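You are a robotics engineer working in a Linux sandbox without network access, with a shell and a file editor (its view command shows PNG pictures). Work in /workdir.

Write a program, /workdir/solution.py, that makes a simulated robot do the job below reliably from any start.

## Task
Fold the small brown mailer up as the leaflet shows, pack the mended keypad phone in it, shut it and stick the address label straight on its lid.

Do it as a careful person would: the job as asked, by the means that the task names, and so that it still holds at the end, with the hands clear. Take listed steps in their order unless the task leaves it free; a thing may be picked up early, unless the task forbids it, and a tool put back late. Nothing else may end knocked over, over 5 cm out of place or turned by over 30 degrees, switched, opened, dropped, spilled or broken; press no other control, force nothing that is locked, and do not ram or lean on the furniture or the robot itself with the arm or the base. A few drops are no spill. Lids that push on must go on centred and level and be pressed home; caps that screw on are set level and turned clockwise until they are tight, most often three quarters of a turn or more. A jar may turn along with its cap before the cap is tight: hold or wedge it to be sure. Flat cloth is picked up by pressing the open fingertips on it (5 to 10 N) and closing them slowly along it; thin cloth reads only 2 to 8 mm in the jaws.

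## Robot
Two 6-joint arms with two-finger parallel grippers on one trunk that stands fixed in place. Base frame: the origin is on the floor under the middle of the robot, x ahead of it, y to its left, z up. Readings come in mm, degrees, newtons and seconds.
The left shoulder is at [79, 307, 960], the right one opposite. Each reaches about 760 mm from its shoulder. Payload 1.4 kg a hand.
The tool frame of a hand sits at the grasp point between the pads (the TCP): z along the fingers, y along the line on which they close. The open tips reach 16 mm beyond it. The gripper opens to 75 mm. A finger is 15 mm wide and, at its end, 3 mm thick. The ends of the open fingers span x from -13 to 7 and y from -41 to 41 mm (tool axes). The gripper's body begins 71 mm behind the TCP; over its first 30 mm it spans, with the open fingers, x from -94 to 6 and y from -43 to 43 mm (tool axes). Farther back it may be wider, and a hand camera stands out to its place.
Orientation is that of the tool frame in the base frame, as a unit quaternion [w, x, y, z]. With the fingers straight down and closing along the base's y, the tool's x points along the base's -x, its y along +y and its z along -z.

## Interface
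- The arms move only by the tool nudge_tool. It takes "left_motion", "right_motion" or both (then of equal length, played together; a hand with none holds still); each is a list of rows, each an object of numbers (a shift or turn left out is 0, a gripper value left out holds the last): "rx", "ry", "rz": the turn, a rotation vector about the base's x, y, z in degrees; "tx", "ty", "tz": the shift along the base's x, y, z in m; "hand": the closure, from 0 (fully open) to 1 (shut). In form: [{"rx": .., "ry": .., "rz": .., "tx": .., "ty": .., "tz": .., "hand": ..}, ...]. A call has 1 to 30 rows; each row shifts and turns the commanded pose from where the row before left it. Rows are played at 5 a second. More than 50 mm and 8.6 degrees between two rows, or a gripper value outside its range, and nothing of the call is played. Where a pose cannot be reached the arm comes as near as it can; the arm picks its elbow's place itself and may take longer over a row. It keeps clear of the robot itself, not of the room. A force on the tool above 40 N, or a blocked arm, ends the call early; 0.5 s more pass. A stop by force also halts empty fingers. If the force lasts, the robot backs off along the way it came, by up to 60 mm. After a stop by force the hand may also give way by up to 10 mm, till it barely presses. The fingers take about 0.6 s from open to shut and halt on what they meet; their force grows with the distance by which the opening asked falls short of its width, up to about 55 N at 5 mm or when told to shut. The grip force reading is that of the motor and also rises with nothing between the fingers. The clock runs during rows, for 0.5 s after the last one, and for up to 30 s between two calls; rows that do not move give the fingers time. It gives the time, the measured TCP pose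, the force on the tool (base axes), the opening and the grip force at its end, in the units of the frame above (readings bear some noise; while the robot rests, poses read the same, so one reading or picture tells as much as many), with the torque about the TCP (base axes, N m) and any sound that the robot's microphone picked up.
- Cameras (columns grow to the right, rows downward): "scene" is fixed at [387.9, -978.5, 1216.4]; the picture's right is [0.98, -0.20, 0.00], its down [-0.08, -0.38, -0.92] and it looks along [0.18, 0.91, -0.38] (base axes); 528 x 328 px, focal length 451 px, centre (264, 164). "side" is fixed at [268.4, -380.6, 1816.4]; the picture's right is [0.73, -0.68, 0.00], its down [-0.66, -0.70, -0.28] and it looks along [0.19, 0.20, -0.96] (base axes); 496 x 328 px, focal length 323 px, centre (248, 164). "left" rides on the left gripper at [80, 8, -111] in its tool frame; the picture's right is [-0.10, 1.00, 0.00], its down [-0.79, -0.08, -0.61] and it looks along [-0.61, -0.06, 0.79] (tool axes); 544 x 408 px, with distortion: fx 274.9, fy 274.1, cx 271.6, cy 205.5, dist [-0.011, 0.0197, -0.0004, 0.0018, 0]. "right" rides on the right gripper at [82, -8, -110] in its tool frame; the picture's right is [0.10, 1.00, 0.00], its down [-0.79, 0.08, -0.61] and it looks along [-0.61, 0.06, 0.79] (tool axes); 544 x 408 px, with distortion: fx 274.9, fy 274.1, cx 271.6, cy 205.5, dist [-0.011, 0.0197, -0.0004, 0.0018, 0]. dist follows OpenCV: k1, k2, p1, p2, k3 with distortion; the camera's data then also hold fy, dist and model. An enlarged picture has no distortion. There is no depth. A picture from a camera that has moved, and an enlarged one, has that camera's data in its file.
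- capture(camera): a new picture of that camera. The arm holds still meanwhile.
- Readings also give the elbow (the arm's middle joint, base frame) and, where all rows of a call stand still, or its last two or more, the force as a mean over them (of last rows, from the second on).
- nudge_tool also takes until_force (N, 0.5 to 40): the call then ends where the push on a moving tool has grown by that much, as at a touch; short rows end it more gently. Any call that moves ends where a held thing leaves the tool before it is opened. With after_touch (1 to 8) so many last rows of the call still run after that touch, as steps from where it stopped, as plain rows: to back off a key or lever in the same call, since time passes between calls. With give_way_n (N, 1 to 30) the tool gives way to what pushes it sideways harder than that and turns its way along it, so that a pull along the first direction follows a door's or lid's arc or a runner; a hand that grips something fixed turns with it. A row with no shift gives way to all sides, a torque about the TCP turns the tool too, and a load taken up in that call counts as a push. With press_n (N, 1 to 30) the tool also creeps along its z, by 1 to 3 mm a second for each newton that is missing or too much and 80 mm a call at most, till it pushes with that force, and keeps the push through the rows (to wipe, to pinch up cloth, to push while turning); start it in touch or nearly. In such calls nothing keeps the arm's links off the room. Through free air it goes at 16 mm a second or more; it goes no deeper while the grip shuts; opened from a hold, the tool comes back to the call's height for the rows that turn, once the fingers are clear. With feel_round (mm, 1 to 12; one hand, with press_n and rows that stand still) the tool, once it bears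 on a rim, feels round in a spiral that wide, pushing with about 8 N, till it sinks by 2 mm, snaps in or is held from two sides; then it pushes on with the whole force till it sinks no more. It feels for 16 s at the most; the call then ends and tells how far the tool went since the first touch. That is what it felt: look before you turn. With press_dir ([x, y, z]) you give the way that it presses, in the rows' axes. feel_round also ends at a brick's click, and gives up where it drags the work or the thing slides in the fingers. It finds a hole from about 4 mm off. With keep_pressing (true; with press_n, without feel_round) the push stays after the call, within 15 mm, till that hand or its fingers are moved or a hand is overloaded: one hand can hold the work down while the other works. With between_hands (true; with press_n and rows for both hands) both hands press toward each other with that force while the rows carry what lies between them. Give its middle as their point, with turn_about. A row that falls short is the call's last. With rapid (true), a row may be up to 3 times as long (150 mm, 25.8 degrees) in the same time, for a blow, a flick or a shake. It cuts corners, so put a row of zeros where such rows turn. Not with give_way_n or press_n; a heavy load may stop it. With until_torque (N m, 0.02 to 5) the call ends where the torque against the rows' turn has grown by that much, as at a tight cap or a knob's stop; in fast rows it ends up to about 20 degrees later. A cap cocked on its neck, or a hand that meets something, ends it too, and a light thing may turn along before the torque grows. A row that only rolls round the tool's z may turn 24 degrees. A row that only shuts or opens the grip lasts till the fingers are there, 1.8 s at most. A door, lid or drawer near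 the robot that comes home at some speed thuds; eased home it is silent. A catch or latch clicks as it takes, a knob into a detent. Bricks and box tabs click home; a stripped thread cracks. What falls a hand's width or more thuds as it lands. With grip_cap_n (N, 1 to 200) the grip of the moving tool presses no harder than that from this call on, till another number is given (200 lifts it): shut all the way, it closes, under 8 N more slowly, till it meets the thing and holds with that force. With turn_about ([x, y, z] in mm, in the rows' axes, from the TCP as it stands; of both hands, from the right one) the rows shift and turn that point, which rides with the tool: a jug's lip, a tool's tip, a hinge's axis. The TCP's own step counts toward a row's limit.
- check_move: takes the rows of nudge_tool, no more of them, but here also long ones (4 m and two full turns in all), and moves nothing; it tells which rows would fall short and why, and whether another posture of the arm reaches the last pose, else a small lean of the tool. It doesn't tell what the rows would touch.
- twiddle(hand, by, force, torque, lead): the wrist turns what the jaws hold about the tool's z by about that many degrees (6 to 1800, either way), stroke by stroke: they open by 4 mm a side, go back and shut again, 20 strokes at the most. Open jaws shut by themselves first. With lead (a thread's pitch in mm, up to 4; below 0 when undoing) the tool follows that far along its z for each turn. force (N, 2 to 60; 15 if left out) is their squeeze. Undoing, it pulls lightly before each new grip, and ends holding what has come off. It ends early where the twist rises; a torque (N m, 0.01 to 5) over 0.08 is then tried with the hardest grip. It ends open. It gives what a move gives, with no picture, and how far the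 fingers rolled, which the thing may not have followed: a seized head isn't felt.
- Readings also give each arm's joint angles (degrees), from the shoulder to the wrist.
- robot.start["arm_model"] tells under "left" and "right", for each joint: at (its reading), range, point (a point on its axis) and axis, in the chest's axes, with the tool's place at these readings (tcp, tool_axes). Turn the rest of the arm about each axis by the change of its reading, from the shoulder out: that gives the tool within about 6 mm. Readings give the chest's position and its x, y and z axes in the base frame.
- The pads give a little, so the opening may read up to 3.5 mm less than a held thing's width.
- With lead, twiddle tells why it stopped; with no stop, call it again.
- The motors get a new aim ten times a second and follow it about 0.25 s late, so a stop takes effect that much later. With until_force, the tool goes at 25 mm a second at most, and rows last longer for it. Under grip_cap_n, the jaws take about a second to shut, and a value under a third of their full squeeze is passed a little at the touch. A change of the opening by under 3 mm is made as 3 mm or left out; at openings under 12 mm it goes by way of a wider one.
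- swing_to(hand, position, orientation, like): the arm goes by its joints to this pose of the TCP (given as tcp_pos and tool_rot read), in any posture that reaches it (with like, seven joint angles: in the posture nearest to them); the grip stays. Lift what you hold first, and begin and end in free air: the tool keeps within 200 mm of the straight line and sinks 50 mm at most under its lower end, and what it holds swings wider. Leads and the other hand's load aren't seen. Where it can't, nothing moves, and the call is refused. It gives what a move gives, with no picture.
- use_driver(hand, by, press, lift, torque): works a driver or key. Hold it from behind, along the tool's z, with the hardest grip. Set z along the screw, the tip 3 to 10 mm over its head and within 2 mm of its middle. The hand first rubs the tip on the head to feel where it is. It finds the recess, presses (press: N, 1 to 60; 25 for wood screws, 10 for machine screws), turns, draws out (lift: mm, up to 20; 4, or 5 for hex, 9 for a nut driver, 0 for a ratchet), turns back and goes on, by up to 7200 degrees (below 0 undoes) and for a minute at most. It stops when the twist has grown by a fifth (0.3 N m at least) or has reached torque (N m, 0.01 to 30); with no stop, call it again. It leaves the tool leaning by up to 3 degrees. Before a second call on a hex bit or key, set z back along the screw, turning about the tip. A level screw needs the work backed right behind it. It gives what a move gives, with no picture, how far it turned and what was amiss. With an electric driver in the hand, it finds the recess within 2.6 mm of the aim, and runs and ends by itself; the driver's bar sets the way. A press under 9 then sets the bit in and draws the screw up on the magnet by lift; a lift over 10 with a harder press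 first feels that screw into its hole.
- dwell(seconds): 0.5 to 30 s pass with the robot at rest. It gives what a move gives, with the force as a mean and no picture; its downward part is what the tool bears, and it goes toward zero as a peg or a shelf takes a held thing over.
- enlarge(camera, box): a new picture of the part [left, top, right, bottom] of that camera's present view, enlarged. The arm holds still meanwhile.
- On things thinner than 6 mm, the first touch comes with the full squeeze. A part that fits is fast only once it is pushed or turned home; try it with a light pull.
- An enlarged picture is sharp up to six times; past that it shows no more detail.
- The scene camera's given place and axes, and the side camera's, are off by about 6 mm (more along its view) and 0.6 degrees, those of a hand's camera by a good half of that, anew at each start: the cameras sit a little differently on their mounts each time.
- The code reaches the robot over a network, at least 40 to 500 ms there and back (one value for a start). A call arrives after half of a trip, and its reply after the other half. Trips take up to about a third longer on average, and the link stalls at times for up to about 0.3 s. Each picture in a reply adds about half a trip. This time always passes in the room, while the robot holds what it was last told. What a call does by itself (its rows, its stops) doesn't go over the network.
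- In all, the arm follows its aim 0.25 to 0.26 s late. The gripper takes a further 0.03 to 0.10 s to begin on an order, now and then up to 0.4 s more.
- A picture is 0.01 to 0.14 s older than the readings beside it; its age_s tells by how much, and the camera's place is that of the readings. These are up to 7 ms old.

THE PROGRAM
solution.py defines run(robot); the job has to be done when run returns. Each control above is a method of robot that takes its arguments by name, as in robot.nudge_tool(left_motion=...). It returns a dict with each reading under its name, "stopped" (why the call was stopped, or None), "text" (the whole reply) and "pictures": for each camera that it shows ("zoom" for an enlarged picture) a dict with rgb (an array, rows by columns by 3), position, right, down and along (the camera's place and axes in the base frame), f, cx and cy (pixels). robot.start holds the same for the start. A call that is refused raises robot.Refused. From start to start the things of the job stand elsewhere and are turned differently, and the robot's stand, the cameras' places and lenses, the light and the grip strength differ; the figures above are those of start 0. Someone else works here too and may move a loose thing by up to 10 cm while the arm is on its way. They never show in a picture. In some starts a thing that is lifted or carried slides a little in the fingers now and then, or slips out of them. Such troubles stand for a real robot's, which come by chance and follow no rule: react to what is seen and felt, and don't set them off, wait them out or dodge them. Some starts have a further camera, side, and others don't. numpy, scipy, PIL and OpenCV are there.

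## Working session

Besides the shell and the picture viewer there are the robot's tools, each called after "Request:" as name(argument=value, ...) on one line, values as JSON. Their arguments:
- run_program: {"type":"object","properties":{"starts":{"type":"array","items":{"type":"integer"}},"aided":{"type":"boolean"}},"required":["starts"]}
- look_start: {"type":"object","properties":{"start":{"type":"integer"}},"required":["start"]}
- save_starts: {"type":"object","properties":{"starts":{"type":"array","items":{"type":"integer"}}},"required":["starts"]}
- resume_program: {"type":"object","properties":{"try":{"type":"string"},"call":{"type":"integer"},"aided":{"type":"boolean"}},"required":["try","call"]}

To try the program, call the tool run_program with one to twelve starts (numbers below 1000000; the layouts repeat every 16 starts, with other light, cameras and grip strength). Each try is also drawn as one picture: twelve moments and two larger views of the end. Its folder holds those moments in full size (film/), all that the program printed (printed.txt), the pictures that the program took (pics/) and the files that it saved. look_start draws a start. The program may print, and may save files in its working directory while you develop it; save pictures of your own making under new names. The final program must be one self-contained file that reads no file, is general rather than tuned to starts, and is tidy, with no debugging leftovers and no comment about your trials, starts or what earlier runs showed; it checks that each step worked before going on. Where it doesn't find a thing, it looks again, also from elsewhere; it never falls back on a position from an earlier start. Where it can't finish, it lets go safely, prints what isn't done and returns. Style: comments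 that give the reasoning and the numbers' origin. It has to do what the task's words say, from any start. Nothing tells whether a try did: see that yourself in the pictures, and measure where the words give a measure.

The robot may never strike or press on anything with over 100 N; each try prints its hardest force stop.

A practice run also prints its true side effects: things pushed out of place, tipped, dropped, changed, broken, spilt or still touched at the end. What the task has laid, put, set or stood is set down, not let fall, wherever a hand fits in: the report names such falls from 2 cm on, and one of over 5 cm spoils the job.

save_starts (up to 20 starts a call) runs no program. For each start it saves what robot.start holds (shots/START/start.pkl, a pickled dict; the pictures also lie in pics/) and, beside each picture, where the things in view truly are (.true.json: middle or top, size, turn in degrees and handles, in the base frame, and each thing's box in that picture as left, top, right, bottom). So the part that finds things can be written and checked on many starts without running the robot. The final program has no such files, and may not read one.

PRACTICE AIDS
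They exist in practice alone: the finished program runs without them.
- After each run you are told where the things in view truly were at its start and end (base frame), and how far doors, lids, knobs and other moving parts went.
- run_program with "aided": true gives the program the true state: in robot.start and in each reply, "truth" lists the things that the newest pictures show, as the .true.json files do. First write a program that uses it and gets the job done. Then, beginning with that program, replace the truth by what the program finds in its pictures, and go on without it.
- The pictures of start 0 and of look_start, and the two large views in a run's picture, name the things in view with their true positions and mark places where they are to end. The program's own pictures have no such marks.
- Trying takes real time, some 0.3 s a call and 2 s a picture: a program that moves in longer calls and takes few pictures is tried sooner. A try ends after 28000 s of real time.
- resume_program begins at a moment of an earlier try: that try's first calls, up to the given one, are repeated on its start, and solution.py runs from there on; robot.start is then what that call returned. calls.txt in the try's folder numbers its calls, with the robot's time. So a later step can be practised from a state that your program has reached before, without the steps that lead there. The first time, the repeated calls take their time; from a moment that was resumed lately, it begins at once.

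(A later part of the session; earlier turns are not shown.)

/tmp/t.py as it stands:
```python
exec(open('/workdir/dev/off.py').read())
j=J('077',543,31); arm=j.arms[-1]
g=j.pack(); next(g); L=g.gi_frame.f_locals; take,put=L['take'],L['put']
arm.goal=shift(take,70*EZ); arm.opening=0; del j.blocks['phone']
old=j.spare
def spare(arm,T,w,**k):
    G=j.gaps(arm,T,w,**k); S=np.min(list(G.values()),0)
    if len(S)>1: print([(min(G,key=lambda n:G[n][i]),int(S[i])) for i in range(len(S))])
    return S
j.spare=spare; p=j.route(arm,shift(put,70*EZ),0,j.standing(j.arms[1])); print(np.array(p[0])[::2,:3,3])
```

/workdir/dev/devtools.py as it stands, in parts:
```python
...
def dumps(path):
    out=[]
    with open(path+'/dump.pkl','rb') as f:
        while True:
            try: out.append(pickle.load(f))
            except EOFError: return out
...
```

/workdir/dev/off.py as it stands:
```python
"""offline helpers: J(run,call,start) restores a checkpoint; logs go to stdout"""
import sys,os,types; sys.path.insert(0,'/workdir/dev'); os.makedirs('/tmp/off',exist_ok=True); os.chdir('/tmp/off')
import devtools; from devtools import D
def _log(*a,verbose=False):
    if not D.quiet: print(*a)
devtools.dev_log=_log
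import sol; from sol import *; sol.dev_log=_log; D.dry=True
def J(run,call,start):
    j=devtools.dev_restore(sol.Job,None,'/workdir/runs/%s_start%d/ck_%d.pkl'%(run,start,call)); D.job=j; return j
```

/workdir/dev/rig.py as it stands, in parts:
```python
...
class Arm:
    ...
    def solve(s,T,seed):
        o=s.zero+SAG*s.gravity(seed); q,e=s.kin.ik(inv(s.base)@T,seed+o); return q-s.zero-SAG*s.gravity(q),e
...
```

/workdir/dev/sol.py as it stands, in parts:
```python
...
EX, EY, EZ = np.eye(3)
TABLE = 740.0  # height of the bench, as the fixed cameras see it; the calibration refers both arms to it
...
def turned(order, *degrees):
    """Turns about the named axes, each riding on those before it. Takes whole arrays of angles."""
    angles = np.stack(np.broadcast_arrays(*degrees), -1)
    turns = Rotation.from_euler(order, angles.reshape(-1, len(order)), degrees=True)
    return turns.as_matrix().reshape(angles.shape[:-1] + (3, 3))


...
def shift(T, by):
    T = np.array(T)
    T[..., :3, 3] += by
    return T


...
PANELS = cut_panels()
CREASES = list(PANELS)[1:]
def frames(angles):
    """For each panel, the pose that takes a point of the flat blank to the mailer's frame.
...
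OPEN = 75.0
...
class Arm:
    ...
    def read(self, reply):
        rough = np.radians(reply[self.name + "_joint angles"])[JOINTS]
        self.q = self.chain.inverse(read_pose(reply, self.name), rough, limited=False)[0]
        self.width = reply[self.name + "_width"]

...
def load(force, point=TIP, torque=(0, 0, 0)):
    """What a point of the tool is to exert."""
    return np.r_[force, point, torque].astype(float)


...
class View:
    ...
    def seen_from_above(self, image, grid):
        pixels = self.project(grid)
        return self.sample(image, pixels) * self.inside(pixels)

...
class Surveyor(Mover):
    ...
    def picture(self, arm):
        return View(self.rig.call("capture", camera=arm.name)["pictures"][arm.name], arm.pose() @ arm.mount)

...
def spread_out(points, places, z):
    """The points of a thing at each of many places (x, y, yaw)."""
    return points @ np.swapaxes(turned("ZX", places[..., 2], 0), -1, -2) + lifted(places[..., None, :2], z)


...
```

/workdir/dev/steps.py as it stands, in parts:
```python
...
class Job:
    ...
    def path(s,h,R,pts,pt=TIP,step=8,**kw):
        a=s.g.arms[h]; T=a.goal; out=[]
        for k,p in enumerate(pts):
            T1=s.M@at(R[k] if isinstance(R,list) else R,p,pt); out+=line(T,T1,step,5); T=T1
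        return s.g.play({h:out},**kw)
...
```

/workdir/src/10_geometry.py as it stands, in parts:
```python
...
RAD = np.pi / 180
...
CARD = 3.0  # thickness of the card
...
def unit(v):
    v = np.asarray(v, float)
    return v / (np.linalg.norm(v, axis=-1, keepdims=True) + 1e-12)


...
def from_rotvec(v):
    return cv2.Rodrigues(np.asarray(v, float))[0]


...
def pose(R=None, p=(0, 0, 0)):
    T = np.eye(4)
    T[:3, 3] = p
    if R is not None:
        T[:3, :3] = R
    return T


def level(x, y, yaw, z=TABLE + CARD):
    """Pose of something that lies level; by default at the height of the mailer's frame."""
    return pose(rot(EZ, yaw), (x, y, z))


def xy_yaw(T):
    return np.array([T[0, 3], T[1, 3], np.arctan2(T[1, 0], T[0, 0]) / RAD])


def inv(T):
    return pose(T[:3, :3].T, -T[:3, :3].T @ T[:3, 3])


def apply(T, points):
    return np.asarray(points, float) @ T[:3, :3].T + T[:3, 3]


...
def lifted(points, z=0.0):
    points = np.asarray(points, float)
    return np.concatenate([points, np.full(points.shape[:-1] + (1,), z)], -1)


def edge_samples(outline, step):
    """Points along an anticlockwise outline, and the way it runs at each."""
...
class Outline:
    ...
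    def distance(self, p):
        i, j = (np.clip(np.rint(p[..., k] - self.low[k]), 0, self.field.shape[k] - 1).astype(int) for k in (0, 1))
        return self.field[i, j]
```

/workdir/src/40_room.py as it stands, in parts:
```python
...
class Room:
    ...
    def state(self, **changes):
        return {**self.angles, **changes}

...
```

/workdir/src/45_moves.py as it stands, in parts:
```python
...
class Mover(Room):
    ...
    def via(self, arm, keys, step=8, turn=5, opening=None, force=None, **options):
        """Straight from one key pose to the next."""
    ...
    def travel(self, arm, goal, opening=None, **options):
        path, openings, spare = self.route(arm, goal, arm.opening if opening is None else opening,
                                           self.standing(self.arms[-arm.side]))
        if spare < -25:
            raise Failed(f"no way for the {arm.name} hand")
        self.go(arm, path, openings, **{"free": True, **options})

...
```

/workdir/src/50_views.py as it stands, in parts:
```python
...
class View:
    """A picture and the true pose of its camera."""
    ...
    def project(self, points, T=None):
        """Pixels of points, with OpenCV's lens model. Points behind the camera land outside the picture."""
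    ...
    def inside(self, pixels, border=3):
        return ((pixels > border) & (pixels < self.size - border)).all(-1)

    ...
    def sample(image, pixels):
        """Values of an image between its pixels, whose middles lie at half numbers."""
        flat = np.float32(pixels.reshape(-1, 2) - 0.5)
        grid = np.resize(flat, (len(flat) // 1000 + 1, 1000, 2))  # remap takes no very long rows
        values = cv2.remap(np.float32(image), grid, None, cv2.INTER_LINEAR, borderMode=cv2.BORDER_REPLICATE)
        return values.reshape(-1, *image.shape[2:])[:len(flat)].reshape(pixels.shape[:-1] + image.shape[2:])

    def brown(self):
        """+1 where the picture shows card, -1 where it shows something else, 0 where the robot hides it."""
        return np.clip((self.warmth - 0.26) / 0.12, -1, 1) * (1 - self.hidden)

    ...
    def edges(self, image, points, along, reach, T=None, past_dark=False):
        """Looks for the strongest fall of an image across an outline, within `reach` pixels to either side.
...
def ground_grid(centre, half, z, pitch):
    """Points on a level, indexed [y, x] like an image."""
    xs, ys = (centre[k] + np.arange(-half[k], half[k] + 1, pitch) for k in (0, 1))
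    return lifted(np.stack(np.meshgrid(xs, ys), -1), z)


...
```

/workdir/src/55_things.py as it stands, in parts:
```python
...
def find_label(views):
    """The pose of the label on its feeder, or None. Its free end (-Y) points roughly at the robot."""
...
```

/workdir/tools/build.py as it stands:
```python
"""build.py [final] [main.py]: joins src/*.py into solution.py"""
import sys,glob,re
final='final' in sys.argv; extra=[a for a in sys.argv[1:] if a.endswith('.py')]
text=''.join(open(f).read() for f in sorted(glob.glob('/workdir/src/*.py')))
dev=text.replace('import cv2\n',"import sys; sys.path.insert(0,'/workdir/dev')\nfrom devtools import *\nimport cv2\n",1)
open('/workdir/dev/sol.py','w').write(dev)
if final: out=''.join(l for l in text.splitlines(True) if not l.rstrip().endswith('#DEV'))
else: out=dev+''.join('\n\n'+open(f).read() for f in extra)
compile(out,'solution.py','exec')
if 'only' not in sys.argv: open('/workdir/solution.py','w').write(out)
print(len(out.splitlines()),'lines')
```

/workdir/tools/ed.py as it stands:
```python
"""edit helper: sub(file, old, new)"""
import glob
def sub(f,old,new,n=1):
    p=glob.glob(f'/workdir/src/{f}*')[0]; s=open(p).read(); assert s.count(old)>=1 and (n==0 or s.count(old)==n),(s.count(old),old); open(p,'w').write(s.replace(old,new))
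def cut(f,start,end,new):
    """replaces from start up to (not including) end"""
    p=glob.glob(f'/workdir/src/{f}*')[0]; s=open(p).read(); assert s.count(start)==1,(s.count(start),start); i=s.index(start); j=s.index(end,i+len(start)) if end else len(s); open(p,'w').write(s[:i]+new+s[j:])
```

```bash
cd /workdir; cat > /tmp/e.py <<'E'
import sys; sys.path.insert(0,'/workdir/tools')
from ed import sub,cut
sub('55','3 if len(views) == 1 and near else 0.01','doubt')
sub('55','''def find_label(views):
    """The pose of the label on its feeder, or None. Its free end (-Y) points roughly at the robot."""
''','''def find_label(views, doubt=0.01):
    """The pose of the label on its feeder, or None. Its free end (-Y) points roughly at the robot.

    doubt: the mm by which its height may differ from the feeder's; only a close-up can tell that.
    """
''')
sub('86','find_label([self.picture(arm)])','find_label([self.picture(arm)], 3)')
sub('30','''        self.opening, self.load, self.travelled = OPEN, np.zeros(9), np.zeros(6)
''','''        self.opening, self.load, self.travelled = OPEN, np.zeros(9), np.zeros(6)
        self.cargo = None  # points of a thing that it carries, in the tool's frame
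''')
E
python3 /tmp/e.py; python3 tools/build.py only; sed -i 's/^arm.goal=/arm.goal=/; s/^j=J.*/&; [setattr(a,"cargo",None) for a in j.arms.values()]/; s/print(\[(min.*/print(len(S),S.max())/; s/^j.spare=spare;/sol.dev_route=lambda *a:0; arm.cargo=apply(inv(put)@L["target"],edge_samples(rectangle(*PHONE[:2]),20)[0]); j.spare=spare;/' /tmp/t.py; python3 /tmp/t.py; sed -n 1,125p src/50_views.py; sed -n '/^class Outline/,/^def ground/p;/^def edge_samples/,/^$/p' src/10_geometry.py
```

```text
2221 lines
  plan carry_phone left [-7  4  0] front 0 reach 0 tuck 2
135 0.6916930226219904
[[587.7 340.2 829. ]
 [567.4 335.1 829.2]
 [547.1 329.9 829.4]
 [526.8 324.7 829.6]
 [506.4 319.5 829.8]
 [486.1 314.4 830. ]
 [465.8 309.2 830.2]
 [445.5 304.  830.4]
 [425.1 298.8 830.6]
 [404.8 293.7 830.8]
 [384.5 288.5 830.9]
 [364.2 283.3 831.1]
 [363.3 244.3 831.5]
 [382.  171.5 832.3]
 [400.7  98.6 833.1]]


# ---------------------------------------------------------------------------------------------------- pictures
def warmth(rgb):
    """The log of red over blue, which shade does not change: 0 on the bench, 0.46 on card, far below 0 on the phone."""
    return np.log((rgb[..., 0] + 6) / (rgb[..., 2] + 6))


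def white_point(rgb):
    """A camera's colour cast. The grey bench is the coolest of the large bright things in a picture."""
    smooth = cv2.GaussianBlur(np.float32(rgb), (0, 0), 2)
    bright = smooth[smooth.mean(2) >= min(90, np.percentile(smooth.mean(2), 80))]
    grey = bright[np.abs(warmth(bright) - np.percentile(warmth(bright), 12)) < 0.02].mean(0)
    return grey / grey.mean()


class View:
    """A picture and the true pose of its camera."""

    def __init__(self, picture, T, white=None):
        self.T, self.white = T, white_point(picture["rgb"]) if white is None else white
        self.rgb = np.float32(picture["rgb"] / self.white)
        self.focal = np.array([picture["f"], picture.get("fy", picture["f"])])
        self.centre = np.array([picture["cx"], picture["cy"]])
        self.distortion = picture.get("dist", np.zeros(5))
        self.size = np.array(self.rgb.shape[1::-1])
        smooth = cv2.GaussianBlur(self.rgb, (0, 0), 0.7)
        self.warmth, self.light = warmth(smooth), smooth.mean(2)
        black = np.uint8((smooth.max(2) < 62) & (np.abs(self.warmth) < 0.2))  # the robot's parts, which hide things
        self.hidden = np.float32(cv2.dilate(cv2.morphologyEx(black, cv2.MORPH_OPEN, np.ones((5, 5))), np.ones((7, 7))))

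    def project(self, points, T=None):
        """Pixels of points, with OpenCV's lens model. Points behind the camera land outside the picture."""
        p = apply(inv(self.T if T is None else T), points)
        xy = np.where(p[..., 2:] > 20, p[..., :2] / np.maximum(p[..., 2:], 20), 5.0)
        k1, k2, p1, p2, k3 = self.distortion
        r2 = np.minimum((xy ** 2).sum(-1, keepdims=True), 3)
        tangential = np.array([p2, p1])
        xy = xy * (1 + r2 * (k1 + r2 * (k2 + r2 * k3)) + 2 * (xy @ tangential)[..., None]) + r2 * tangential
        return xy * self.focal + self.centre

    def inside(self, pixels, border=3):
        return ((pixels > border) & (pixels < self.size - border)).all(-1)

    @staticmethod
    def sample(image, pixels):
        """Values of an image between its pixels, whose middles lie at half numbers."""
        flat = np.float32(pixels.reshape(-1, 2) - 0.5)
        grid = np.resize(flat, (len(flat) // 1000 + 1, 1000, 2))  # remap takes no very long rows
        values = cv2.remap(np.float32(image), grid, None, cv2.INTER_LINEAR, borderMode=cv2.BORDER_REPLICATE)
        return values.reshape(-1, *image.shape[2:])[:len(flat)].reshape(pixels.shape[:-1] + image.shape[2:])

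    def brown(self):
        """+1 where the picture shows card, -1 where it shows something else, 0 where the robot hides it."""
        return np.clip((self.warmth - 0.26) / 0.12, -1, 1) * (1 - self.hidden)

    def seen_from_above(self, image, grid):
        pixels = self.project(grid)
        return self.sample(image, pixels) * self.inside(pixels)

    def edges(self, image, points, along, reach, T=None, past_dark=False):
        """Looks for the strongest fall of an image across an outline, within `reach` pixels to either side.

        Gives the pixels found, the outward normals there, and the height of the fall (0 where it cannot be seen).
        """
        pixels = self.project(points, T)
        normal = unit(self.project(points + along, T) - pixels)[:, ::-1] * (-1, 1)
        steps = np.arange(-reach - 1, reach + 1.01, 0.25)
        probes = pixels[:, None] + steps[:, None] * normal[:, None]
        profile, hidden = self.sample(image, probes), self.hidden * (not past_dark)
        fall, steps = (profile[:, :-8] - profile[:, 8:]) * (self.sample(hidden, probes)[:, 4:-4] < 0.5), steps[4:-4]
        height = fall.max(1, keepdims=True)
        weight = np.maximum(fall - 0.6 * height, 0) * (np.abs(steps - steps[fall.argmax(1), None]) < 2.5)
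        found = pixels + normal * ((weight @ steps) / (weight.sum(1) + 1e-9))[:, None]
        return found, normal, height[:, 0] * self.inside(pixels, 4) * (self.sample(hidden, found) < 0.1)


def ground_grid(centre, half, z, pitch):
    """Points on a level, indexed [y, x] like an image."""
    xs, ys = (centre[k] + np.arange(-half[k], half[k] + 1, pitch) for k in (0, 1))
    return lifted(np.stack(np.meshgrid(xs, ys), -1), z)


def match_shape(evidence, grid, outline, yaws, rim):
    """Where an outline best covers positive evidence and has negative evidence in a rim round it.

    Gives the pose and the score, which is 1 if all of shape and rim agree.
    """
    pitch = grid[0, 1, 0] - grid[0, 0, 0]
    middle = (outline.min(0) + outline.max(0)) / 2
    r = int((np.linalg.norm(outline - middle, axis=1).max() + rim) / pitch) + 1
    evidence, best = np.float32(np.pad(evidence, r)), (-np.inf, None)
    for yaw in yaws:
        R, shape = rot(EZ, yaw)[:2, :2], np.zeros((2 * r + 1, 2 * r + 1), np.uint8)
        cv2.fillPoly(shape, [np.int32(((outline - middle) @ R.T / pitch + r) * 16)], 1, shift=4)
        ring = (cv2.distanceTransform(1 - shape, cv2.DIST_L2, 3) <= rim / pitch) & (shape == 0)
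        scores = cv2.matchTemplate(evidence, np.float32(shape / shape.sum() - ring / ring.sum()) / 2, cv2.TM_CCORR)
        _, score, _, (i, j) = cv2.minMaxLoc(scores)
        if score > best[0]:
            best = (score, level(*(grid[j, i, :2] - R @ middle), yaw, grid[0, 0, 2]))
    return best[1], best[0]


def find_blank(views):
    """The flat blank's rough pose anywhere on the bench, and how well it matches."""
    grid = ground_grid((450, 0), (400, 520), TABLE + CARD, 5)
    evidence = np.clip(sum(view.seen_from_above(view.brown(), grid) for view in views) / 2, -1, 1)
    return match_shape(evidence, grid, BLANK, range(-180, 180, 4), 25)


BLANK_EDGE = edge_samples(BLANK, 4)


def camera_from_blank(view, M):
    """The camera's pose in the frame of the flat blank, and the information matrix of that fit; None if it fails.

    The pose read from the motors is some degrees off, so the blank is first matched as a whole.
    """
    grid = ground_grid(apply(M, (0, 70, 0)), (320, 320), TABLE + CARD, 4)
    yaw = xy_yaw(M)[2]
    rough, _ = match_shape(view.seen_from_above(view.brown(), grid), grid, BLANK, yaw + np.arange(-12, 13, 3), 25)
    T, (points, along) = inv(rough) @ view.T, BLANK_EDGE
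    image = cv2.GaussianBlur(view.rgb[..., 0] - view.rgb[..., 2], (0, 0), 0.6)
    for reach in (24, 16, 10, 6, 4, 3, 3):
        found, normal, height = view.edges(image, points, along, reach, T)
def edge_samples(outline, step):
    """Points along an anticlockwise outline, and the way it runs at each."""
    points, along = [], []
    for a, b in zip(outline, np.roll(outline, -1, 0)):
        length = np.linalg.norm(b - a)
        n = max(1, int(length / step)) * (length >= 5)
        points += [a + (b - a) * (k + 0.5) / n for k in range(n)]
        along += [(b - a) / length] * n
    return lifted(points), lifted(along)

class Outline:
    """A flat shape with a table of the distance to its edge (below 0 inside), at 1 mm."""
    MARGIN = 70

    def __init__(self, points):
        self.points = np.array(points, float)
        self.low = np.floor(self.points.min(0)) - self.MARGIN
        size = np.ceil(self.points.max(0) + self.MARGIN - self.low).astype(int)
        mask = np.zeros(size[::-1] * 2, np.uint8)
        cv2.fillPoly(mask, [np.int32((self.points - self.low) * 32)], 1, shift=4)
        inside, outside = (cv2.distanceTransform(m, cv2.DIST_L2, cv2.DIST_MASK_PRECISE) for m in (mask, 1 - mask))
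        self.field = (outside - inside)[::2, ::2].T / 2

    def distance(self, p):
        i, j = (np.clip(np.rint(p[..., k] - self.low[k]), 0, self.field.shape[k] - 1).astype(int) for k in (0, 1))
        return self.field[i, j]
```

```bash
cd /workdir; cat > /tmp/e.py <<'E'
import sys; sys.path.insert(0,'/workdir/tools')
from ed import sub,cut
sub('85','most_roll=0):','most_roll=0, high=30):'); sub('85','self.via(arm, [shift(take, 70 * EZ)], step=20)','self.via(arm, [shift(take, high * EZ)], step=20)'); sub('85','self.travel(arm, shift(put, 70 * EZ), free','self.travel(arm, shift(put, high * EZ), free')
sub('85','(0, -2, 0)), 12)','(0, -2, 0)), 12, 70)')
sub('45','(0, 800, 850, 900, 960)','(0, 815, 850, 900, 960)')
E
python3 /tmp/e.py; cat > dev/looks.py <<'E'
"""cache of all dumped looks: list of dict(run,call,pics,prior,truth,seen)"""
import glob,pickle,os,re,numpy as np
def build():
    from devtools import dumps
    os.makedirs('/workdir/looks',exist_ok=True)
    for d in sorted(glob.glob('/workdir/runs/0[7-9][0-9]_start*')+glob.glob('/workdir/runs/1[0-9][0-9]_start*')):
        name=os.path.basename(d)
        if name<'071' or name.startswith('075') or not os.path.exists(d+'/dump.pkl') or glob.glob('/workdir/looks/%s_*'%name): continue
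        steps=[(int(l.split('@')[1]),l[3:].split('@')[0].strip()) for l in open(d+'/log.txt') if l.startswith('>>')]
        for tag,call,a,truth in dumps(d):
            if tag!='look': continue
            views,prior,(M,A,seen)=a[:3]
            step=[s for c,s in steps if c<call][-1:] or ['']
            pickle.dump(dict(run=name,call=call,step=step[0],pics=views,prior=prior,M=M,A=A,seen=seen,zoom=a[3],truth=truth,G=a[4]),open('/workdir/looks/%s_%04d.pkl'%(name,call),'wb'))
def files(pattern='*'): return sorted(glob.glob('/workdir/looks/%s.pkl'%pattern))
def get(f): return pickle.load(open(f,'rb'))
if __name__=='__main__': build(); print(len(files()))
E
cd dev; python3 looks.py; du -sh ../looks; python3 - <<'E'
from looks import *; import cv2
F=files('077_start17*'); L=[get(f) for f in F]; print([(l['call'],l['step']) for l in L][10:])
pick=[l for l in L if l['call'] in (231,316,433,597)]
im=np.vstack([np.hstack([p['rgb'][:300] for p in l['pics']]) for l in pick]); cv2.imwrite('/workdir/view/a.png',im[...,::-1])
E
```

```text
495
878M	../looks
[(203, 'pinch front'), (217, 'pinch front'), (231, 'pinch front'), (250, 'lift_front'), (273, 'prop_back'), (293, 'raise_back'), (316, 'raise_front'), (334, 'fold_ear 1 back'), (353, 'fold_ear 1 front'), (371, 'fold_ear -1 back'), (390, 'fold_ear -1 front'), (407, 'lift_side -1'), (433, 'lift_side -1'), (473, 'roll_side -1'), (499, 'lift_side 1'), (544, 'roll_side 1'), (561, 'pack'), (579, 'fold_wing 1'), (597, 'fold_wing -1'), (615, 'fold_tuck'), (663, 'shut_lid'), (706, 'shut_lid'), (715, 'stick_label'), (724, 'stick_label')]
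```

View /workdir/view/a.png

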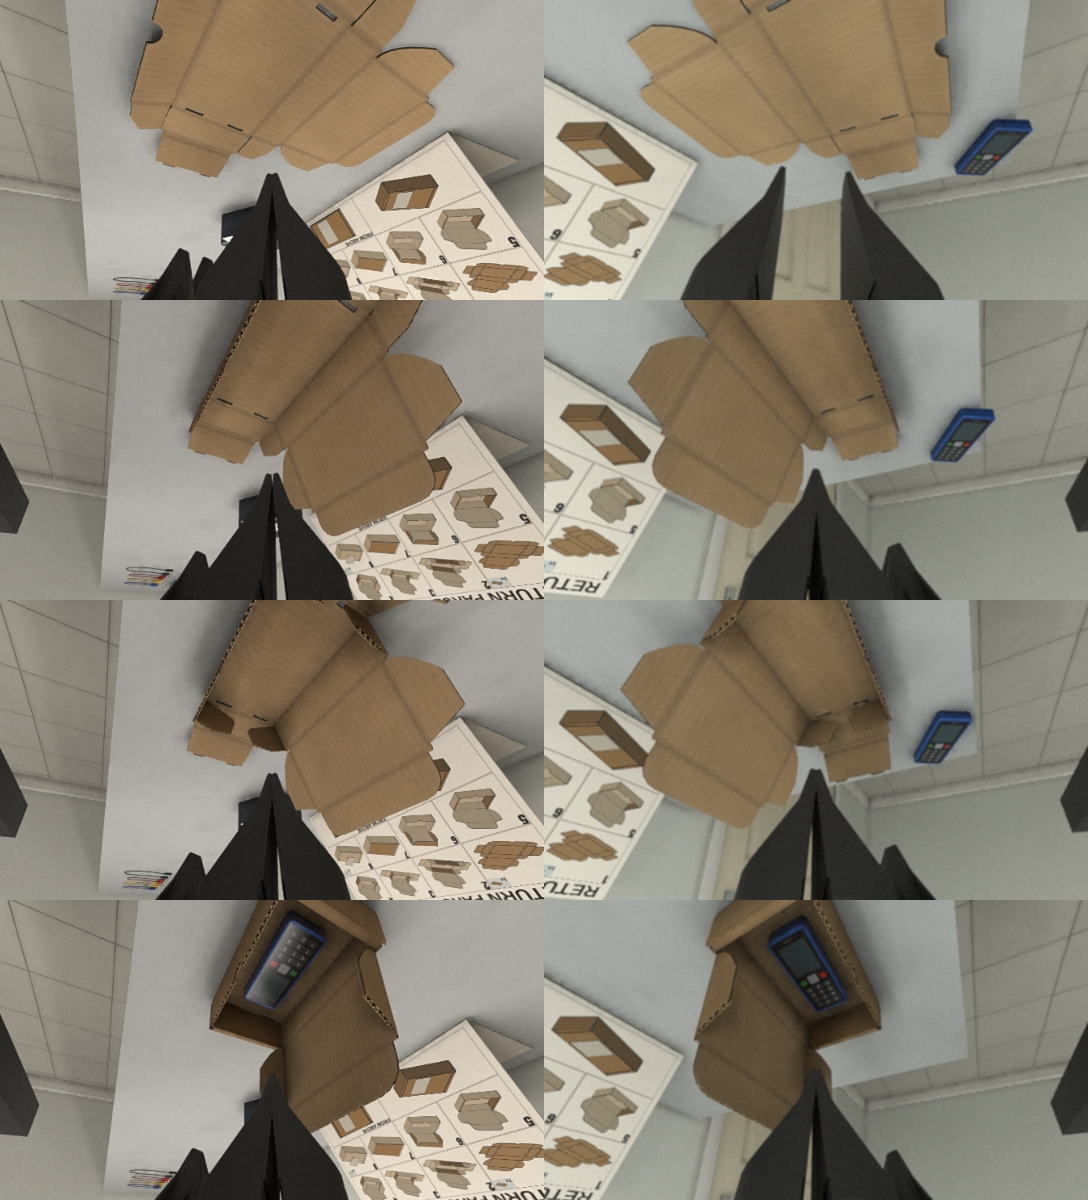

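```bash
cd /workdir; sed -n 1,100p src/10_geometry.py | grep -A6 "^def \(about\|apply\|inv\|level\|xy_yaw\|turned\|unit\|lifted\|pose\|rot\)(" | grep -v '^--' | grep -v '^$' | head -60; cat > src/60_tracking.py <<'E'


# ---------------------------------------------------------------------------------------------------- reading the folds
def panel_tables():
    """Points round all panels with their tangents and panel numbers; and the panel at each mm of the blank."""
    rims = [edge_samples(panel.outline.points, 5) for panel in PANELS.values()]
    grid = ground_grid((0, 0), (260, 260), 0, 1)
    distances = np.array([panel.outline.distance(grid) for panel in PANELS.values()])
    return (np.vstack([points for points, _ in rims]) - EZ * CARD / 2, np.vstack([along for _, along in rims]),
            np.repeat(range(len(rims)), [len(points) for points, _ in rims]),
            np.where(distances.min(0) < 0.8, distances.argmin(0), -1))


RIM, RIM_ALONG, RIM_PANEL, OWNER = panel_tables()


def hangs_on(name, crease):
    return name is not None and (name == crease or hangs_on(PANELS[name].parent, crease))


MOVES_WITH = np.array([[hangs_on(name, crease) for crease in CREASES] for name in PANELS])
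Contour = namedtuple("Contour", "points outward panel pixels normals lengths free")


def panel_poses(M, angles):
    return M @ np.array(list(frames(angles).values()))


def contour(view, F):
    """The edges of the card that a view should show with the panels at F. `free` ones have no card behind them."""
    R, camera = F[RIM_PANEL, :3, :3], view.T[:3, 3]
    points, along = (np.einsum("nij,nj->ni", R, v) for v in (RIM, RIM_ALONG))
    points, face = points + F[RIM_PANEL, :3, 3], R[:, :, 2]
    outward = unit(np.cross(along, points - camera))
    outward *= np.sign((outward * np.cross(along, face)).sum(1, keepdims=True))
    points += face * CARD / 2 * np.sign((outward * face).sum(1, keepdims=True))  # the face that stands out farther
    pixels = view.project(points)
    k = np.flatnonzero(view.inside(pixels, 4) & (view.sample(view.hidden, pixels) < 0.1))
    # How far behind each point a ray that passes just outside it meets another panel.
    rays = points[k] + 2.5 * outward[k] - camera
    origins, ways = np.einsum("pji,pj->pi", F[:, :3, :3], camera - F[:, :3, 3]), rays @ F[:, :3, :3]
    nearest, numbers = np.full(len(k), np.inf), np.arange(len(F))[:, None]
    for z in (0, -CARD):
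        t = (z - origins[:, None, 2]) / (ways[..., 2] + 1e-9)
        i, j = (np.clip(origins[:, None, axis] + t * ways[..., axis] + 260.5, 0, 520).astype(int) for axis in (0, 1))
        nearest = np.minimum(nearest, np.where((OWNER[j, i] == numbers) & (RIM_PANEL[k] != numbers), t, np.inf).min(0))
    behind = (nearest - 1) * np.linalg.norm(rays, axis=1)
    k, behind = k[behind > 9], behind[behind > 9]
    tangents = view.project(points[k] + along[k]) - pixels[k]
    normals = unit(tangents)[:, ::-1] * (-1, 1)
    normals *= np.sign(((view.project(points[k] + outward[k]) - pixels[k]) * normals).sum(1, keepdims=True))
    return Contour(points[k], outward[k], RIM_PANEL[k], pixels[k], normals, 5 * np.linalg.norm(tangents, axis=1), np.isinf(behind))


def edge_strength(view, edge, steps):
    """How clearly the picture has each edge at these pixel steps outward, from 0 to about 1."""
    probes = edge.pixels[:, None] + np.r_[steps - 1, steps + 1][:, None] * edge.normals[:, None]
    fall = np.subtract(*np.split(view.sample(view.marks, probes), 2, 1))
    return np.where(edge.free[:, None], np.maximum(fall[..., 0], 0) / 0.25, np.abs(fall[..., 1]) / 0.25)


def agreement(views, M, angles):
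    """How well a state of the mailer explains the pictures, in pixels of edge found."""
    F, score = panel_poses(M, angles), 0
    corners = [apply(T, lifted(panel.outline.points, z)) for T, panel in zip(F, PANELS.values()) for z in (0, -CARD)]
    for view in views:
        edge, mask = contour(view, F), np.zeros(view.card.shape, np.uint8)
        score += edge.lengths @ (np.minimum(edge_strength(view, edge, np.arange(-1.5, 2)).max(1), 1) - 0.45)
        pixels = np.int32((view.project(np.vstack(corners)) - 0.5) * 16)
        for polygon in np.split(pixels, np.cumsum([len(c) for c in corners])[:-1]):
            cv2.fillPoly(mask, [polygon], 1, shift=4)
        score += cv2.mean(view.card, mask)[0] * cv2.countNonZero(mask) / 6
    return score


def refine(views, M, angles, expected, reaches):
    """Moves the mailer, its creases and a little the cameras onto the nearest edges. Gives M, angles and the share found."""
    angles, turns, wide = dict(angles), np.zeros((len(views), 3)), 0.0
    cameras, n = [view.T for view in views], 3 + len(CREASES)
    for reach in reaches:
        F, rows, errors, weights = panel_poses(M, angles), [], [], []
        hinges = np.array([apply(T, PANELS[name].hinge) for T, name in zip(F[1:], CREASES)])
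        pivots = np.array([T[:3, :3] @ PANELS[name].axis for T, name in zip(F[1:], CREASES)]) * RAD
        for k, view in enumerate(views):
            edge, steps = contour(view, F), np.arange(-reach, reach + 0.01, 0.25)
            strength = edge_strength(view, edge, steps)
            best = (np.minimum(strength, 1) * (1 - 0.3 * np.abs(steps) / reach) + 0.05 * strength).argmax(1)
            near = np.maximum(strength - 0.6 * strength[np.arange(len(best)), best, None], 0) * (np.abs(steps - steps[best, None]) < 2)
            errors.append(near @ steps / (near.sum(1) + 1e-9) - wide * edge.free)
            weights.append(np.clip(2 * strength.max(1) - 0.6, 0, 1) * edge.lengths / 8 * np.where(edge.free, 1, 0.5))
            gain = edge.outward * ((view.project(edge.points + edge.outward) - edge.pixels) * edge.normals).sum(1, keepdims=True)
            J = np.zeros((len(gain), n + 3 * len(views) + 1))
            J[:, :2], J[:, 2], J[:, -1] = gain[:, :2], np.cross(edge.points - M[:3, 3], gain)[:, 2] * RAD, edge.free
            J[:, 3:n] = np.einsum("nck,ck->nc", np.cross(edge.points[:, None] - hinges, gain[:, None]), pivots) * MOVES_WITH[edge.panel]
            J[:, n + 3 * k:n + 3 * k + 3] = np.cross(gain, edge.points - view.T[:3, 3]) * RAD
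            rows.append(J)
        J, error, weight = np.vstack(rows), np.concatenate(errors), np.concatenate(weights)
        astray = np.array([expected[name] - angles[name] for name in CREASES])
        pull = np.r_[0, 0, 0, astray * (np.abs(astray) < 12), -turns.ravel(), -wide]
        firmness = np.r_[30, 30, 10, [4] * len(CREASES), [0.15] * turns.size, 0.3] ** -2.0
        x = np.zeros(len(pull))
        for _ in range(4):
            w = weight / (1 + ((error - J @ x) / (0.3 + reach / 5)) ** 2)
            x = np.linalg.solve(J.T * w @ J + np.diag(firmness), J.T * w @ error + firmness * pull)
        M, turns, wide = level(*(xy_yaw(M) + x[:3])), turns + x[n:-1].reshape(-1, 3), wide + x[-1]
        angles.update({name: angles[name] + change for name, change in zip(CREASES, x[3:n])})
        for view, T, turn in zip(views, cameras, turns):
            view.T = pose(from_rotvec(turn * RAD) @ T[:3, :3], T[:3, 3])
    found = (np.abs(error - J @ x) < 1.5) & (weight > 0)
    return M, angles, found[J[:, -1] > 0].mean()
E
python3 - <<'E'
import sys; sys.path.insert(0,'/workdir/tools')
from ed import sub,cut
sub('50','''np.ones((7, 7))))

''','''np.ones((7, 7))))
        # +1 where the picture shows card, -1 where it shows something else, 0 where the robot or the phone hides it.
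        self.card = np.clip((self.warmth - 0.26) / 0.12, -1, 1) * (1 - self.hidden) * (self.warmth > -0.2)
        self.marks = np.dstack([np.clip(self.warmth, 0, 0.5), np.log(self.light + 10)])

''')
cut('50','    def brown(self):','    def seen_from_above','')
s=open('/workdir/src/50_views.py').read().replace('view.brown()','view.card'); open('/workdir/src/50_views.py','w').write(s)
E
python3 tools/build.py only; cat > dev/trk.py <<'E'
exec(open('/workdir/dev/off.py').read())
from looks import files,get
import time
def load_views(l): return [View(p,p['T'].copy()) for p in l['pics']]
def draw(views,M,A,rows=300):
    out=[]
    for v in views:
        im=cv2.resize(np.uint8(np.clip(v.rgb*1.2,0,255))[...,::-1],None,fx=2,fy=2,interpolation=cv2.INTER_CUBIC); e=contour(v,panel_poses(M,A))
        for p,f in zip(e.pixels,e.free): cv2.circle(im,(int(p[0]*2),int(p[1]*2)),1,(0,255,0) if f else (255,0,255),-1)
        out.append(im[:rows*2,200:900])
    return np.hstack(out)
E
python3 - <<'E'
exec(open('/workdir/dev/trk.py').read())
ims=[]
for c in (433,597):
    l=get(files('077_start17_%04d'%c)[0]); V=load_views(l); t=time.time(); s=agreement(V,l['M'],l['A']); t1=time.time()
    M,A,q=refine(V,l['M'],l['A'],l['A'],(5,4,3,2)); print(s,t1-t,time.time()-t1,q,xy_yaw(inv(l['M'])@M),{k:round(A[k]-l['A'][k]) for k in A},agreement(V,M,A))
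    ims.append(draw(V,M,A,240))
cv2.imwrite('/workdir/view/a.png',np.vstack(ims))
E
```

```text
def unit(v):
    v = np.asarray(v, float)
    return v / (np.linalg.norm(v, axis=-1, keepdims=True) + 1e-12)
def sin(degrees):
    return np.sin(np.radians(degrees))
def rot(axis, degrees):
    return from_rotvec(unit(axis) * degrees * RAD)
def turned(order, *degrees):
    """Turns about the named axes, each riding on those before it. Takes whole arrays of angles."""
    angles = np.stack(np.broadcast_arrays(*degrees), -1)
    turns = Rotation.from_euler(order, angles.reshape(-1, len(order)), degrees=True)
    return turns.as_matrix().reshape(angles.shape[:-1] + (3, 3))
def pose(R=None, p=(0, 0, 0)):
    T = np.eye(4)
    T[:3, 3] = p
    if R is not None:
        T[:3, :3] = R
    return T
def level(x, y, yaw, z=TABLE + CARD):
    """Pose of something that lies level; by default at the height of the mailer's frame."""
    return pose(rot(EZ, yaw), (x, y, z))
def xy_yaw(T):
    return np.array([T[0, 3], T[1, 3], np.arctan2(T[1, 0], T[0, 0]) / RAD])
def inv(T):
    return pose(T[:3, :3].T, -T[:3, :3].T @ T[:3, 3])
def apply(T, points):
    return np.asarray(points, float) @ T[:3, :3].T + T[:3, 3]
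def shift(T, by):
    T = np.array(T)
    T[..., :3, 3] += by
2330 lines
13600.069725453977 0.004807949066162109 0.01778388023376465 0.9761904761904762 [ 0.5 -0.1 -0.5] {'front': 0, 'back': -5, 'lid': -1, 'tuck': 1, 'Rfear': 1, 'Rbear': 0, 'Rout': 0, 'Rtop': 0, 'Rin': 0, 'Rwing': -1, 'Lfear': 0, 'Lbear': -1, 'Lout': -1, 'Ltop': 1, 'Lin': 2, 'Lwing': -1} 14295.005406864842
8658.750836678495 0.00469517707824707 0.0192563533782959 0.9837962962962963 [-0.1 -0.4 -0.4] {'front': -2, 'back': -1, 'lid': -1, 'tuck': -1, 'Rfear': 0, 'Rbear': -2, 'Rout': 0, 'Rtop': 1, 'Rin': 0, 'Rwing': -5, 'Lfear': 0, 'Lbear': 0, 'Lout': 0, 'Ltop': 1, 'Lin': 0, 'Lwing': -2} 8944.794750143858
```

View /workdir/view/a.png

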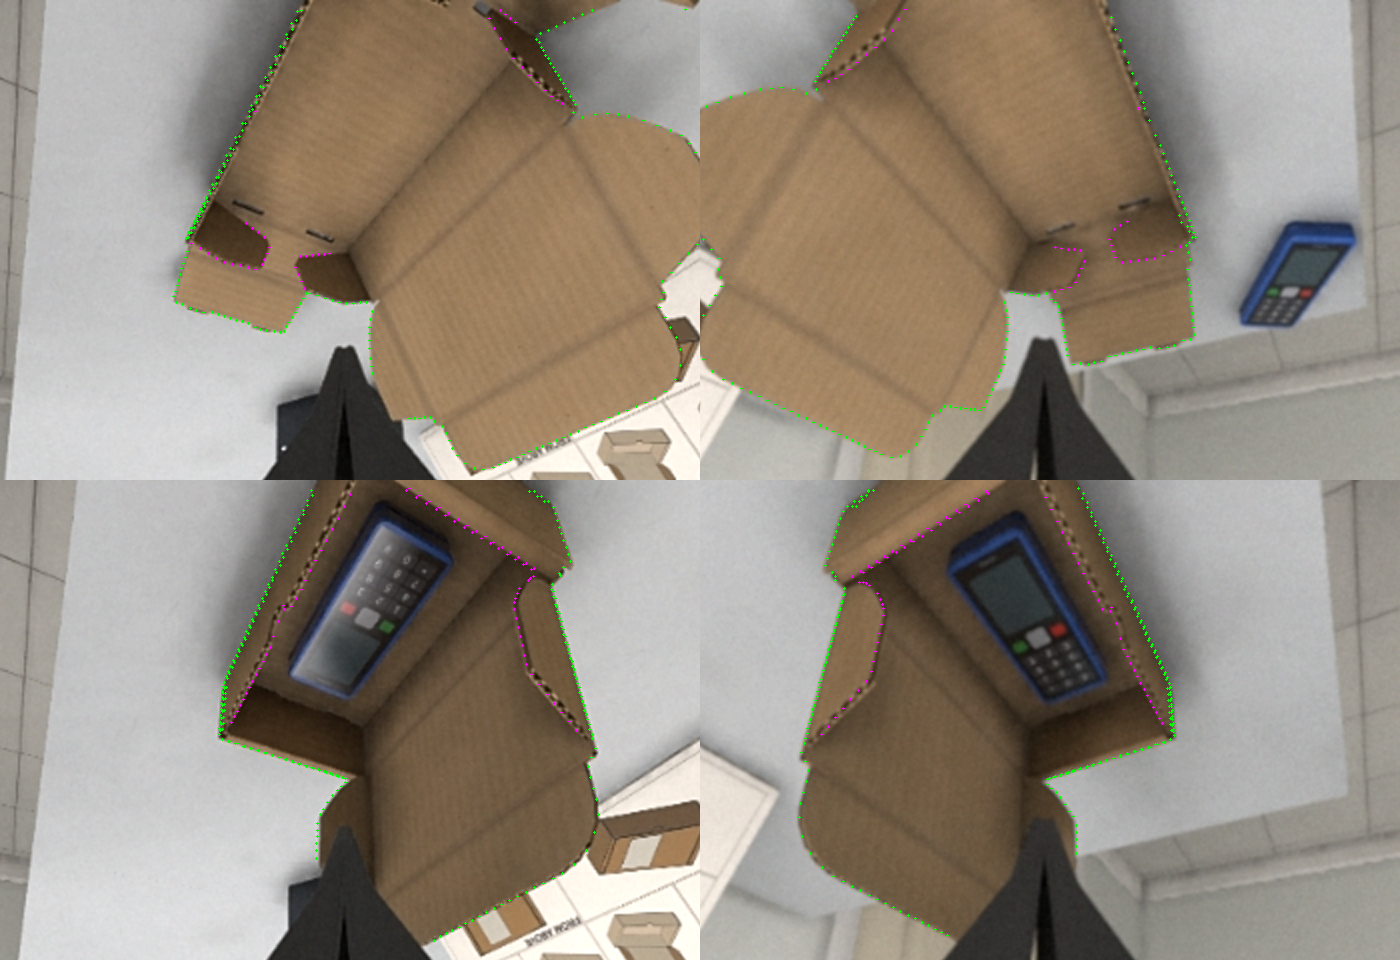

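```bash
cd /workdir; cat >> src/60_tracking.py <<'E'


def locate(views, M, angles, far, turn):
    """The place within `far` mm and `turn` degrees of M where the least of the card would show as something else."""
    grid = ground_grid((0, 73), (192, 168), 0, 16).reshape(-1, 3)
    points = np.vstack([apply(F, grid[PANELS[name].outline.distance(grid) < 0]) for name, F in frames(angles).items()])
    images = [cv2.GaussianBlur(np.minimum(view.card, 0.2), (0, 0), 2) for view in views]
    best, spans = xy_yaw(M), np.array([far, far, turn], float)
    while spans[0] > 5:
        steps = np.stack(np.meshgrid(*(np.linspace(-s, s, 2 * max(2, int(s / p)) + 1) for s, p in zip(spans, (20, 20, 8)))), -1)
        places = best + steps.reshape(-1, 3)
        scores = np.concatenate([sum(view.seen_from_above(image, spread_out(points, some, TABLE + CARD)).sum(1)
                                     for view, image in zip(views, images)) for some in np.array_split(places, len(places) // 100)])
        best, spans = places[scores.argmax()], np.minimum(spans / 2.5, (16, 16, 6))
    return level(*best)


def trials(angles):
    """For each crease, other states of the mailer: that crease turned, alone or with the next one turned back."""
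    for name in CREASES:
        low, high = {"lid": (-36, 92), "wing": (-60, 108)}.get(name.lstrip("LR"), (0, 126))
        states = [{**angles, name: angle} for angle in range(low, high + 1, 6)]
        child = {"back": "lid", "lid": "tuck", "Lout": "Lin", "Rout": "Rin", "Ltop": "Lin", "Rtop": "Rin"}.get(name)
        yield name, states + [{**state, child: angles[name] + angles[child] - state[name]} for state in states if child]


def read_mailer(views, M, expected, far=50, turn=24):
    """The mailer's place and creases, and the share of its outline that the pictures bear out."""
    def merit(angles):  # a crease leaves what is expected of it only for 30 pixels of edge, so hidden ones stay
        return agreement(views, M, angles) - sum(min(2 * abs(angles[name] - expected[name]), 30) for name in CREASES)

    M, angles, share = refine(views, locate(views, M, expected, far, turn), expected, expected, (9, 7, 5, 3))
    for _ in range(3):
        before = dict(angles)
        for k in range(len(CREASES)):
            angles = max([angles] + list(trials(angles))[k][1], key=merit)
        if angles == before:
            break
        M, angles, share = refine(views, M, angles, expected, (7, 5, 3))
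    return refine(views, M, angles, expected, (3, 2.5, 2))
E
python3 - <<'E'
import sys; sys.path.insert(0,'/workdir/tools')
from ed import sub,cut
cut('88','def spread_out(points','class Stager','')
sub('10','def xy_yaw(T):','''def spread_out(points, places, z):
    """The points of a thing at each of many places (x, y, yaw)."""
    return points @ np.swapaxes(turned("ZX", places[..., 2], 0), -1, -2) + lifted(places[..., None, :2], z)


def xy_yaw(T):''')
E
python3 tools/build.py only; cat > dev/trk_eval.py <<'E'
"""trk_eval.py pattern [stride]: tracker errors against the truth"""
exec(open('/workdir/dev/trk.py').read())
from multiprocessing import Pool
cv2.setNumThreads(1)
def one(f):
    l=get(f); V=load_views(l); t=time.process_time(); M,A,q=read_mailer(V,l['prior'][0],l['prior'][1])[:3]
    e={k:A[k]-l['A'][k] for k in l['seen'] if k in A}
    for s in 'LR':
        ks=[s+n for n in('out','top','in')]
        if all(k in e for k in ks): e[s+'flap']=sum(e[k] for k in ks)
    return os.path.basename(f)[:-4],l['step'],xy_yaw(inv(l['M'])@M),e,q,time.process_time()-t,A,l['A'],xy_yaw(inv(l['M'])@l['prior'][0])
if __name__=='__main__':
    F=[f for p in sys.argv[1].split(',') for f in files(p)][::int(sys.argv[2]) if len(sys.argv)>2 else 1]
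    with Pool(2) as P: R=P.map(one,F,4)
    import pickle; pickle.dump(R,open('/tmp/trk.pkl','wb'))
    E=np.array([r[2] for r in R]); print(len(R),'cpu %.1f'%np.mean([r[5] for r in R]),'M err median',np.median(E,0).round(2),'p90',np.percentile(np.abs(E),90,0).round(2),'share p5/50',np.percentile([r[4] for r in R],[5,50]).round(2).tolist())
    print(' '.join('%s %.1f/%.1f'%(k,np.median(v),np.percentile(np.abs(v),90)) for k in CREASES+['Lflap','Rflap'] for v in [[r[3][k] for r in R if k in r[3] and abs(r[7].get(k,9))>3]] if v))
    bad=[r for r in R if np.abs(r[2]).max()>4.5 or max(map(abs,r[3].values()),default=0)>11]; print(len(bad),'bad')
    for r in bad[:int(os.environ.get('N',25))]: print(r[0].replace('start',''),r[1],np.round(r[2]).astype(int),'q%.2f'%r[4],' '.join('%s=%d(%d)'%(k,r[6][k],r[7][k]) for k,v in r[3].items() if abs(v)>11 and k in r[6]),'' if np.abs(r[8]).max()<25 else 'moved %s'%np.round(r[8]))
E
time OMP_NUM_THREADS=1 python3 dev/trk_eval.py '076*,077*' 2
```

```text
2370 lines
143 cpu 5.3 M err median [ 0.1 -0.7 -0.1] p90 [1.3 1.9 0.8] share p5/50 [0.93, 0.99]
front -0.4/1.5 back -0.7/12.6 lid -0.5/3.8 tuck 0.9/83.9 Rfear -0.1/2.2 Rbear 0.4/1.4 Rout -0.1/1.0 Rtop -6.6/33.5 Rin 0.2/10.8 Rwing -0.4/4.3 Lfear -0.3/1.3 Lbear -0.6/1.3 Lout 0.1/0.8 Ltop -29.6/32.6 Lin 0.1/2.9 Lwing 0.0/18.2 Lflap 0.4/30.9 Rflap 0.4/31.3
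37 bad
076_0_0429 lift_side 1 [-1  1  1] q0.97 Ltop=43(78) 
076_0_0445 lift_side 1 [0 1 0] q0.96 Ltop=42(78) 
076_11_0476 roll_side -1 [262  43 -14] q0.00  moved [116. 157. -11.]
076_11_0492 roll_side -1 [-23 -78 -36] q0.00  
076_2_0061 pinch Lin [5 2 0] q0.98  
076_4_0514 fold_wing 1 [ 1 -1 -1] q0.98 Ltop=47(79) 
076_4_0550 fold_wing -1 [ 0 -2  0] q0.98 Rtop=47(80) 
076_4_0609 shut_lid [0 0 0] q0.96 Rin=99(85) Lin=6(99) Rtop=80(93) tuck=133(100) Rwing=101(87) 
076_4_0682 stick_label [ 0 -1  0] q0.95 Ltop=23(79) Rin=152(85) Lin=162(99) Rtop=33(93) Lwing=101(87) tuck=138(101) 
076_6_0438 roll_side -1 [1 1 1] q0.99 Ltop=48(79) 
076_6_0507 roll_side 1 [1 1 1] q0.99 Ltop=47(79) Rtop=47(79) 
076_6_0541 fold_wing 1 [1 1 1] q0.99 Rtop=48(79) 
076_6_0630 shut_lid [ -9 -10 -46] q0.18 Rin=-15(99) Rout=68(89) tuck=-21(75) moved [ 14.  50. -31.]
076_6_0654 shut_lid [-12  -9 -41] q0.19 Rin=-71(100) Lwing=44(83) tuck=-15(73) moved [ 20.  53. -32.]
077_17_0499 lift_side 1 [-1 -1  0] q0.97 Ltop=46(77) 
077_17_0561 pack [-1  0  0] q0.98 Rtop=46(77) Ltop=48(77) 
077_17_0597 fold_wing -1 [ 0 -1  0] q0.98 Rtop=45(77) Ltop=48(77) 
077_17_0663 shut_lid [-1  0  0] q0.96 Rin=8(101) tuck=131(101) Ltop=76(93) Lin=7(85) 
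077_17_0715 stick_label [0 1 0] q1.00 Rtop=51(77) Lwing=107(88) 
077_21_0418 lift_side 1 [ 0 -2 -1] q0.96 Ltop=46(79) 
077_21_0472 roll_side 1 [ 0  0 -1] q0.98 Ltop=48(78) Rtop=49(80) 
077_21_0507 fold_wing 1 [ 0 -1  0] q0.98 Ltop=47(78) Rtop=50(80) 
077_21_0543 fold_tuck [ 0 -2  0] q0.98 Ltop=47(78) 
077_21_0619 stick_label [ 0 -1  0] q1.00 Ltop=50(78) Rin=5(98) 
077_24_0421 roll_side -1 [ 0  2 -1] q0.98 Ltop=46(77) 
real	6m28.001s
user	12m45.668s
sys	0m0.296s
```

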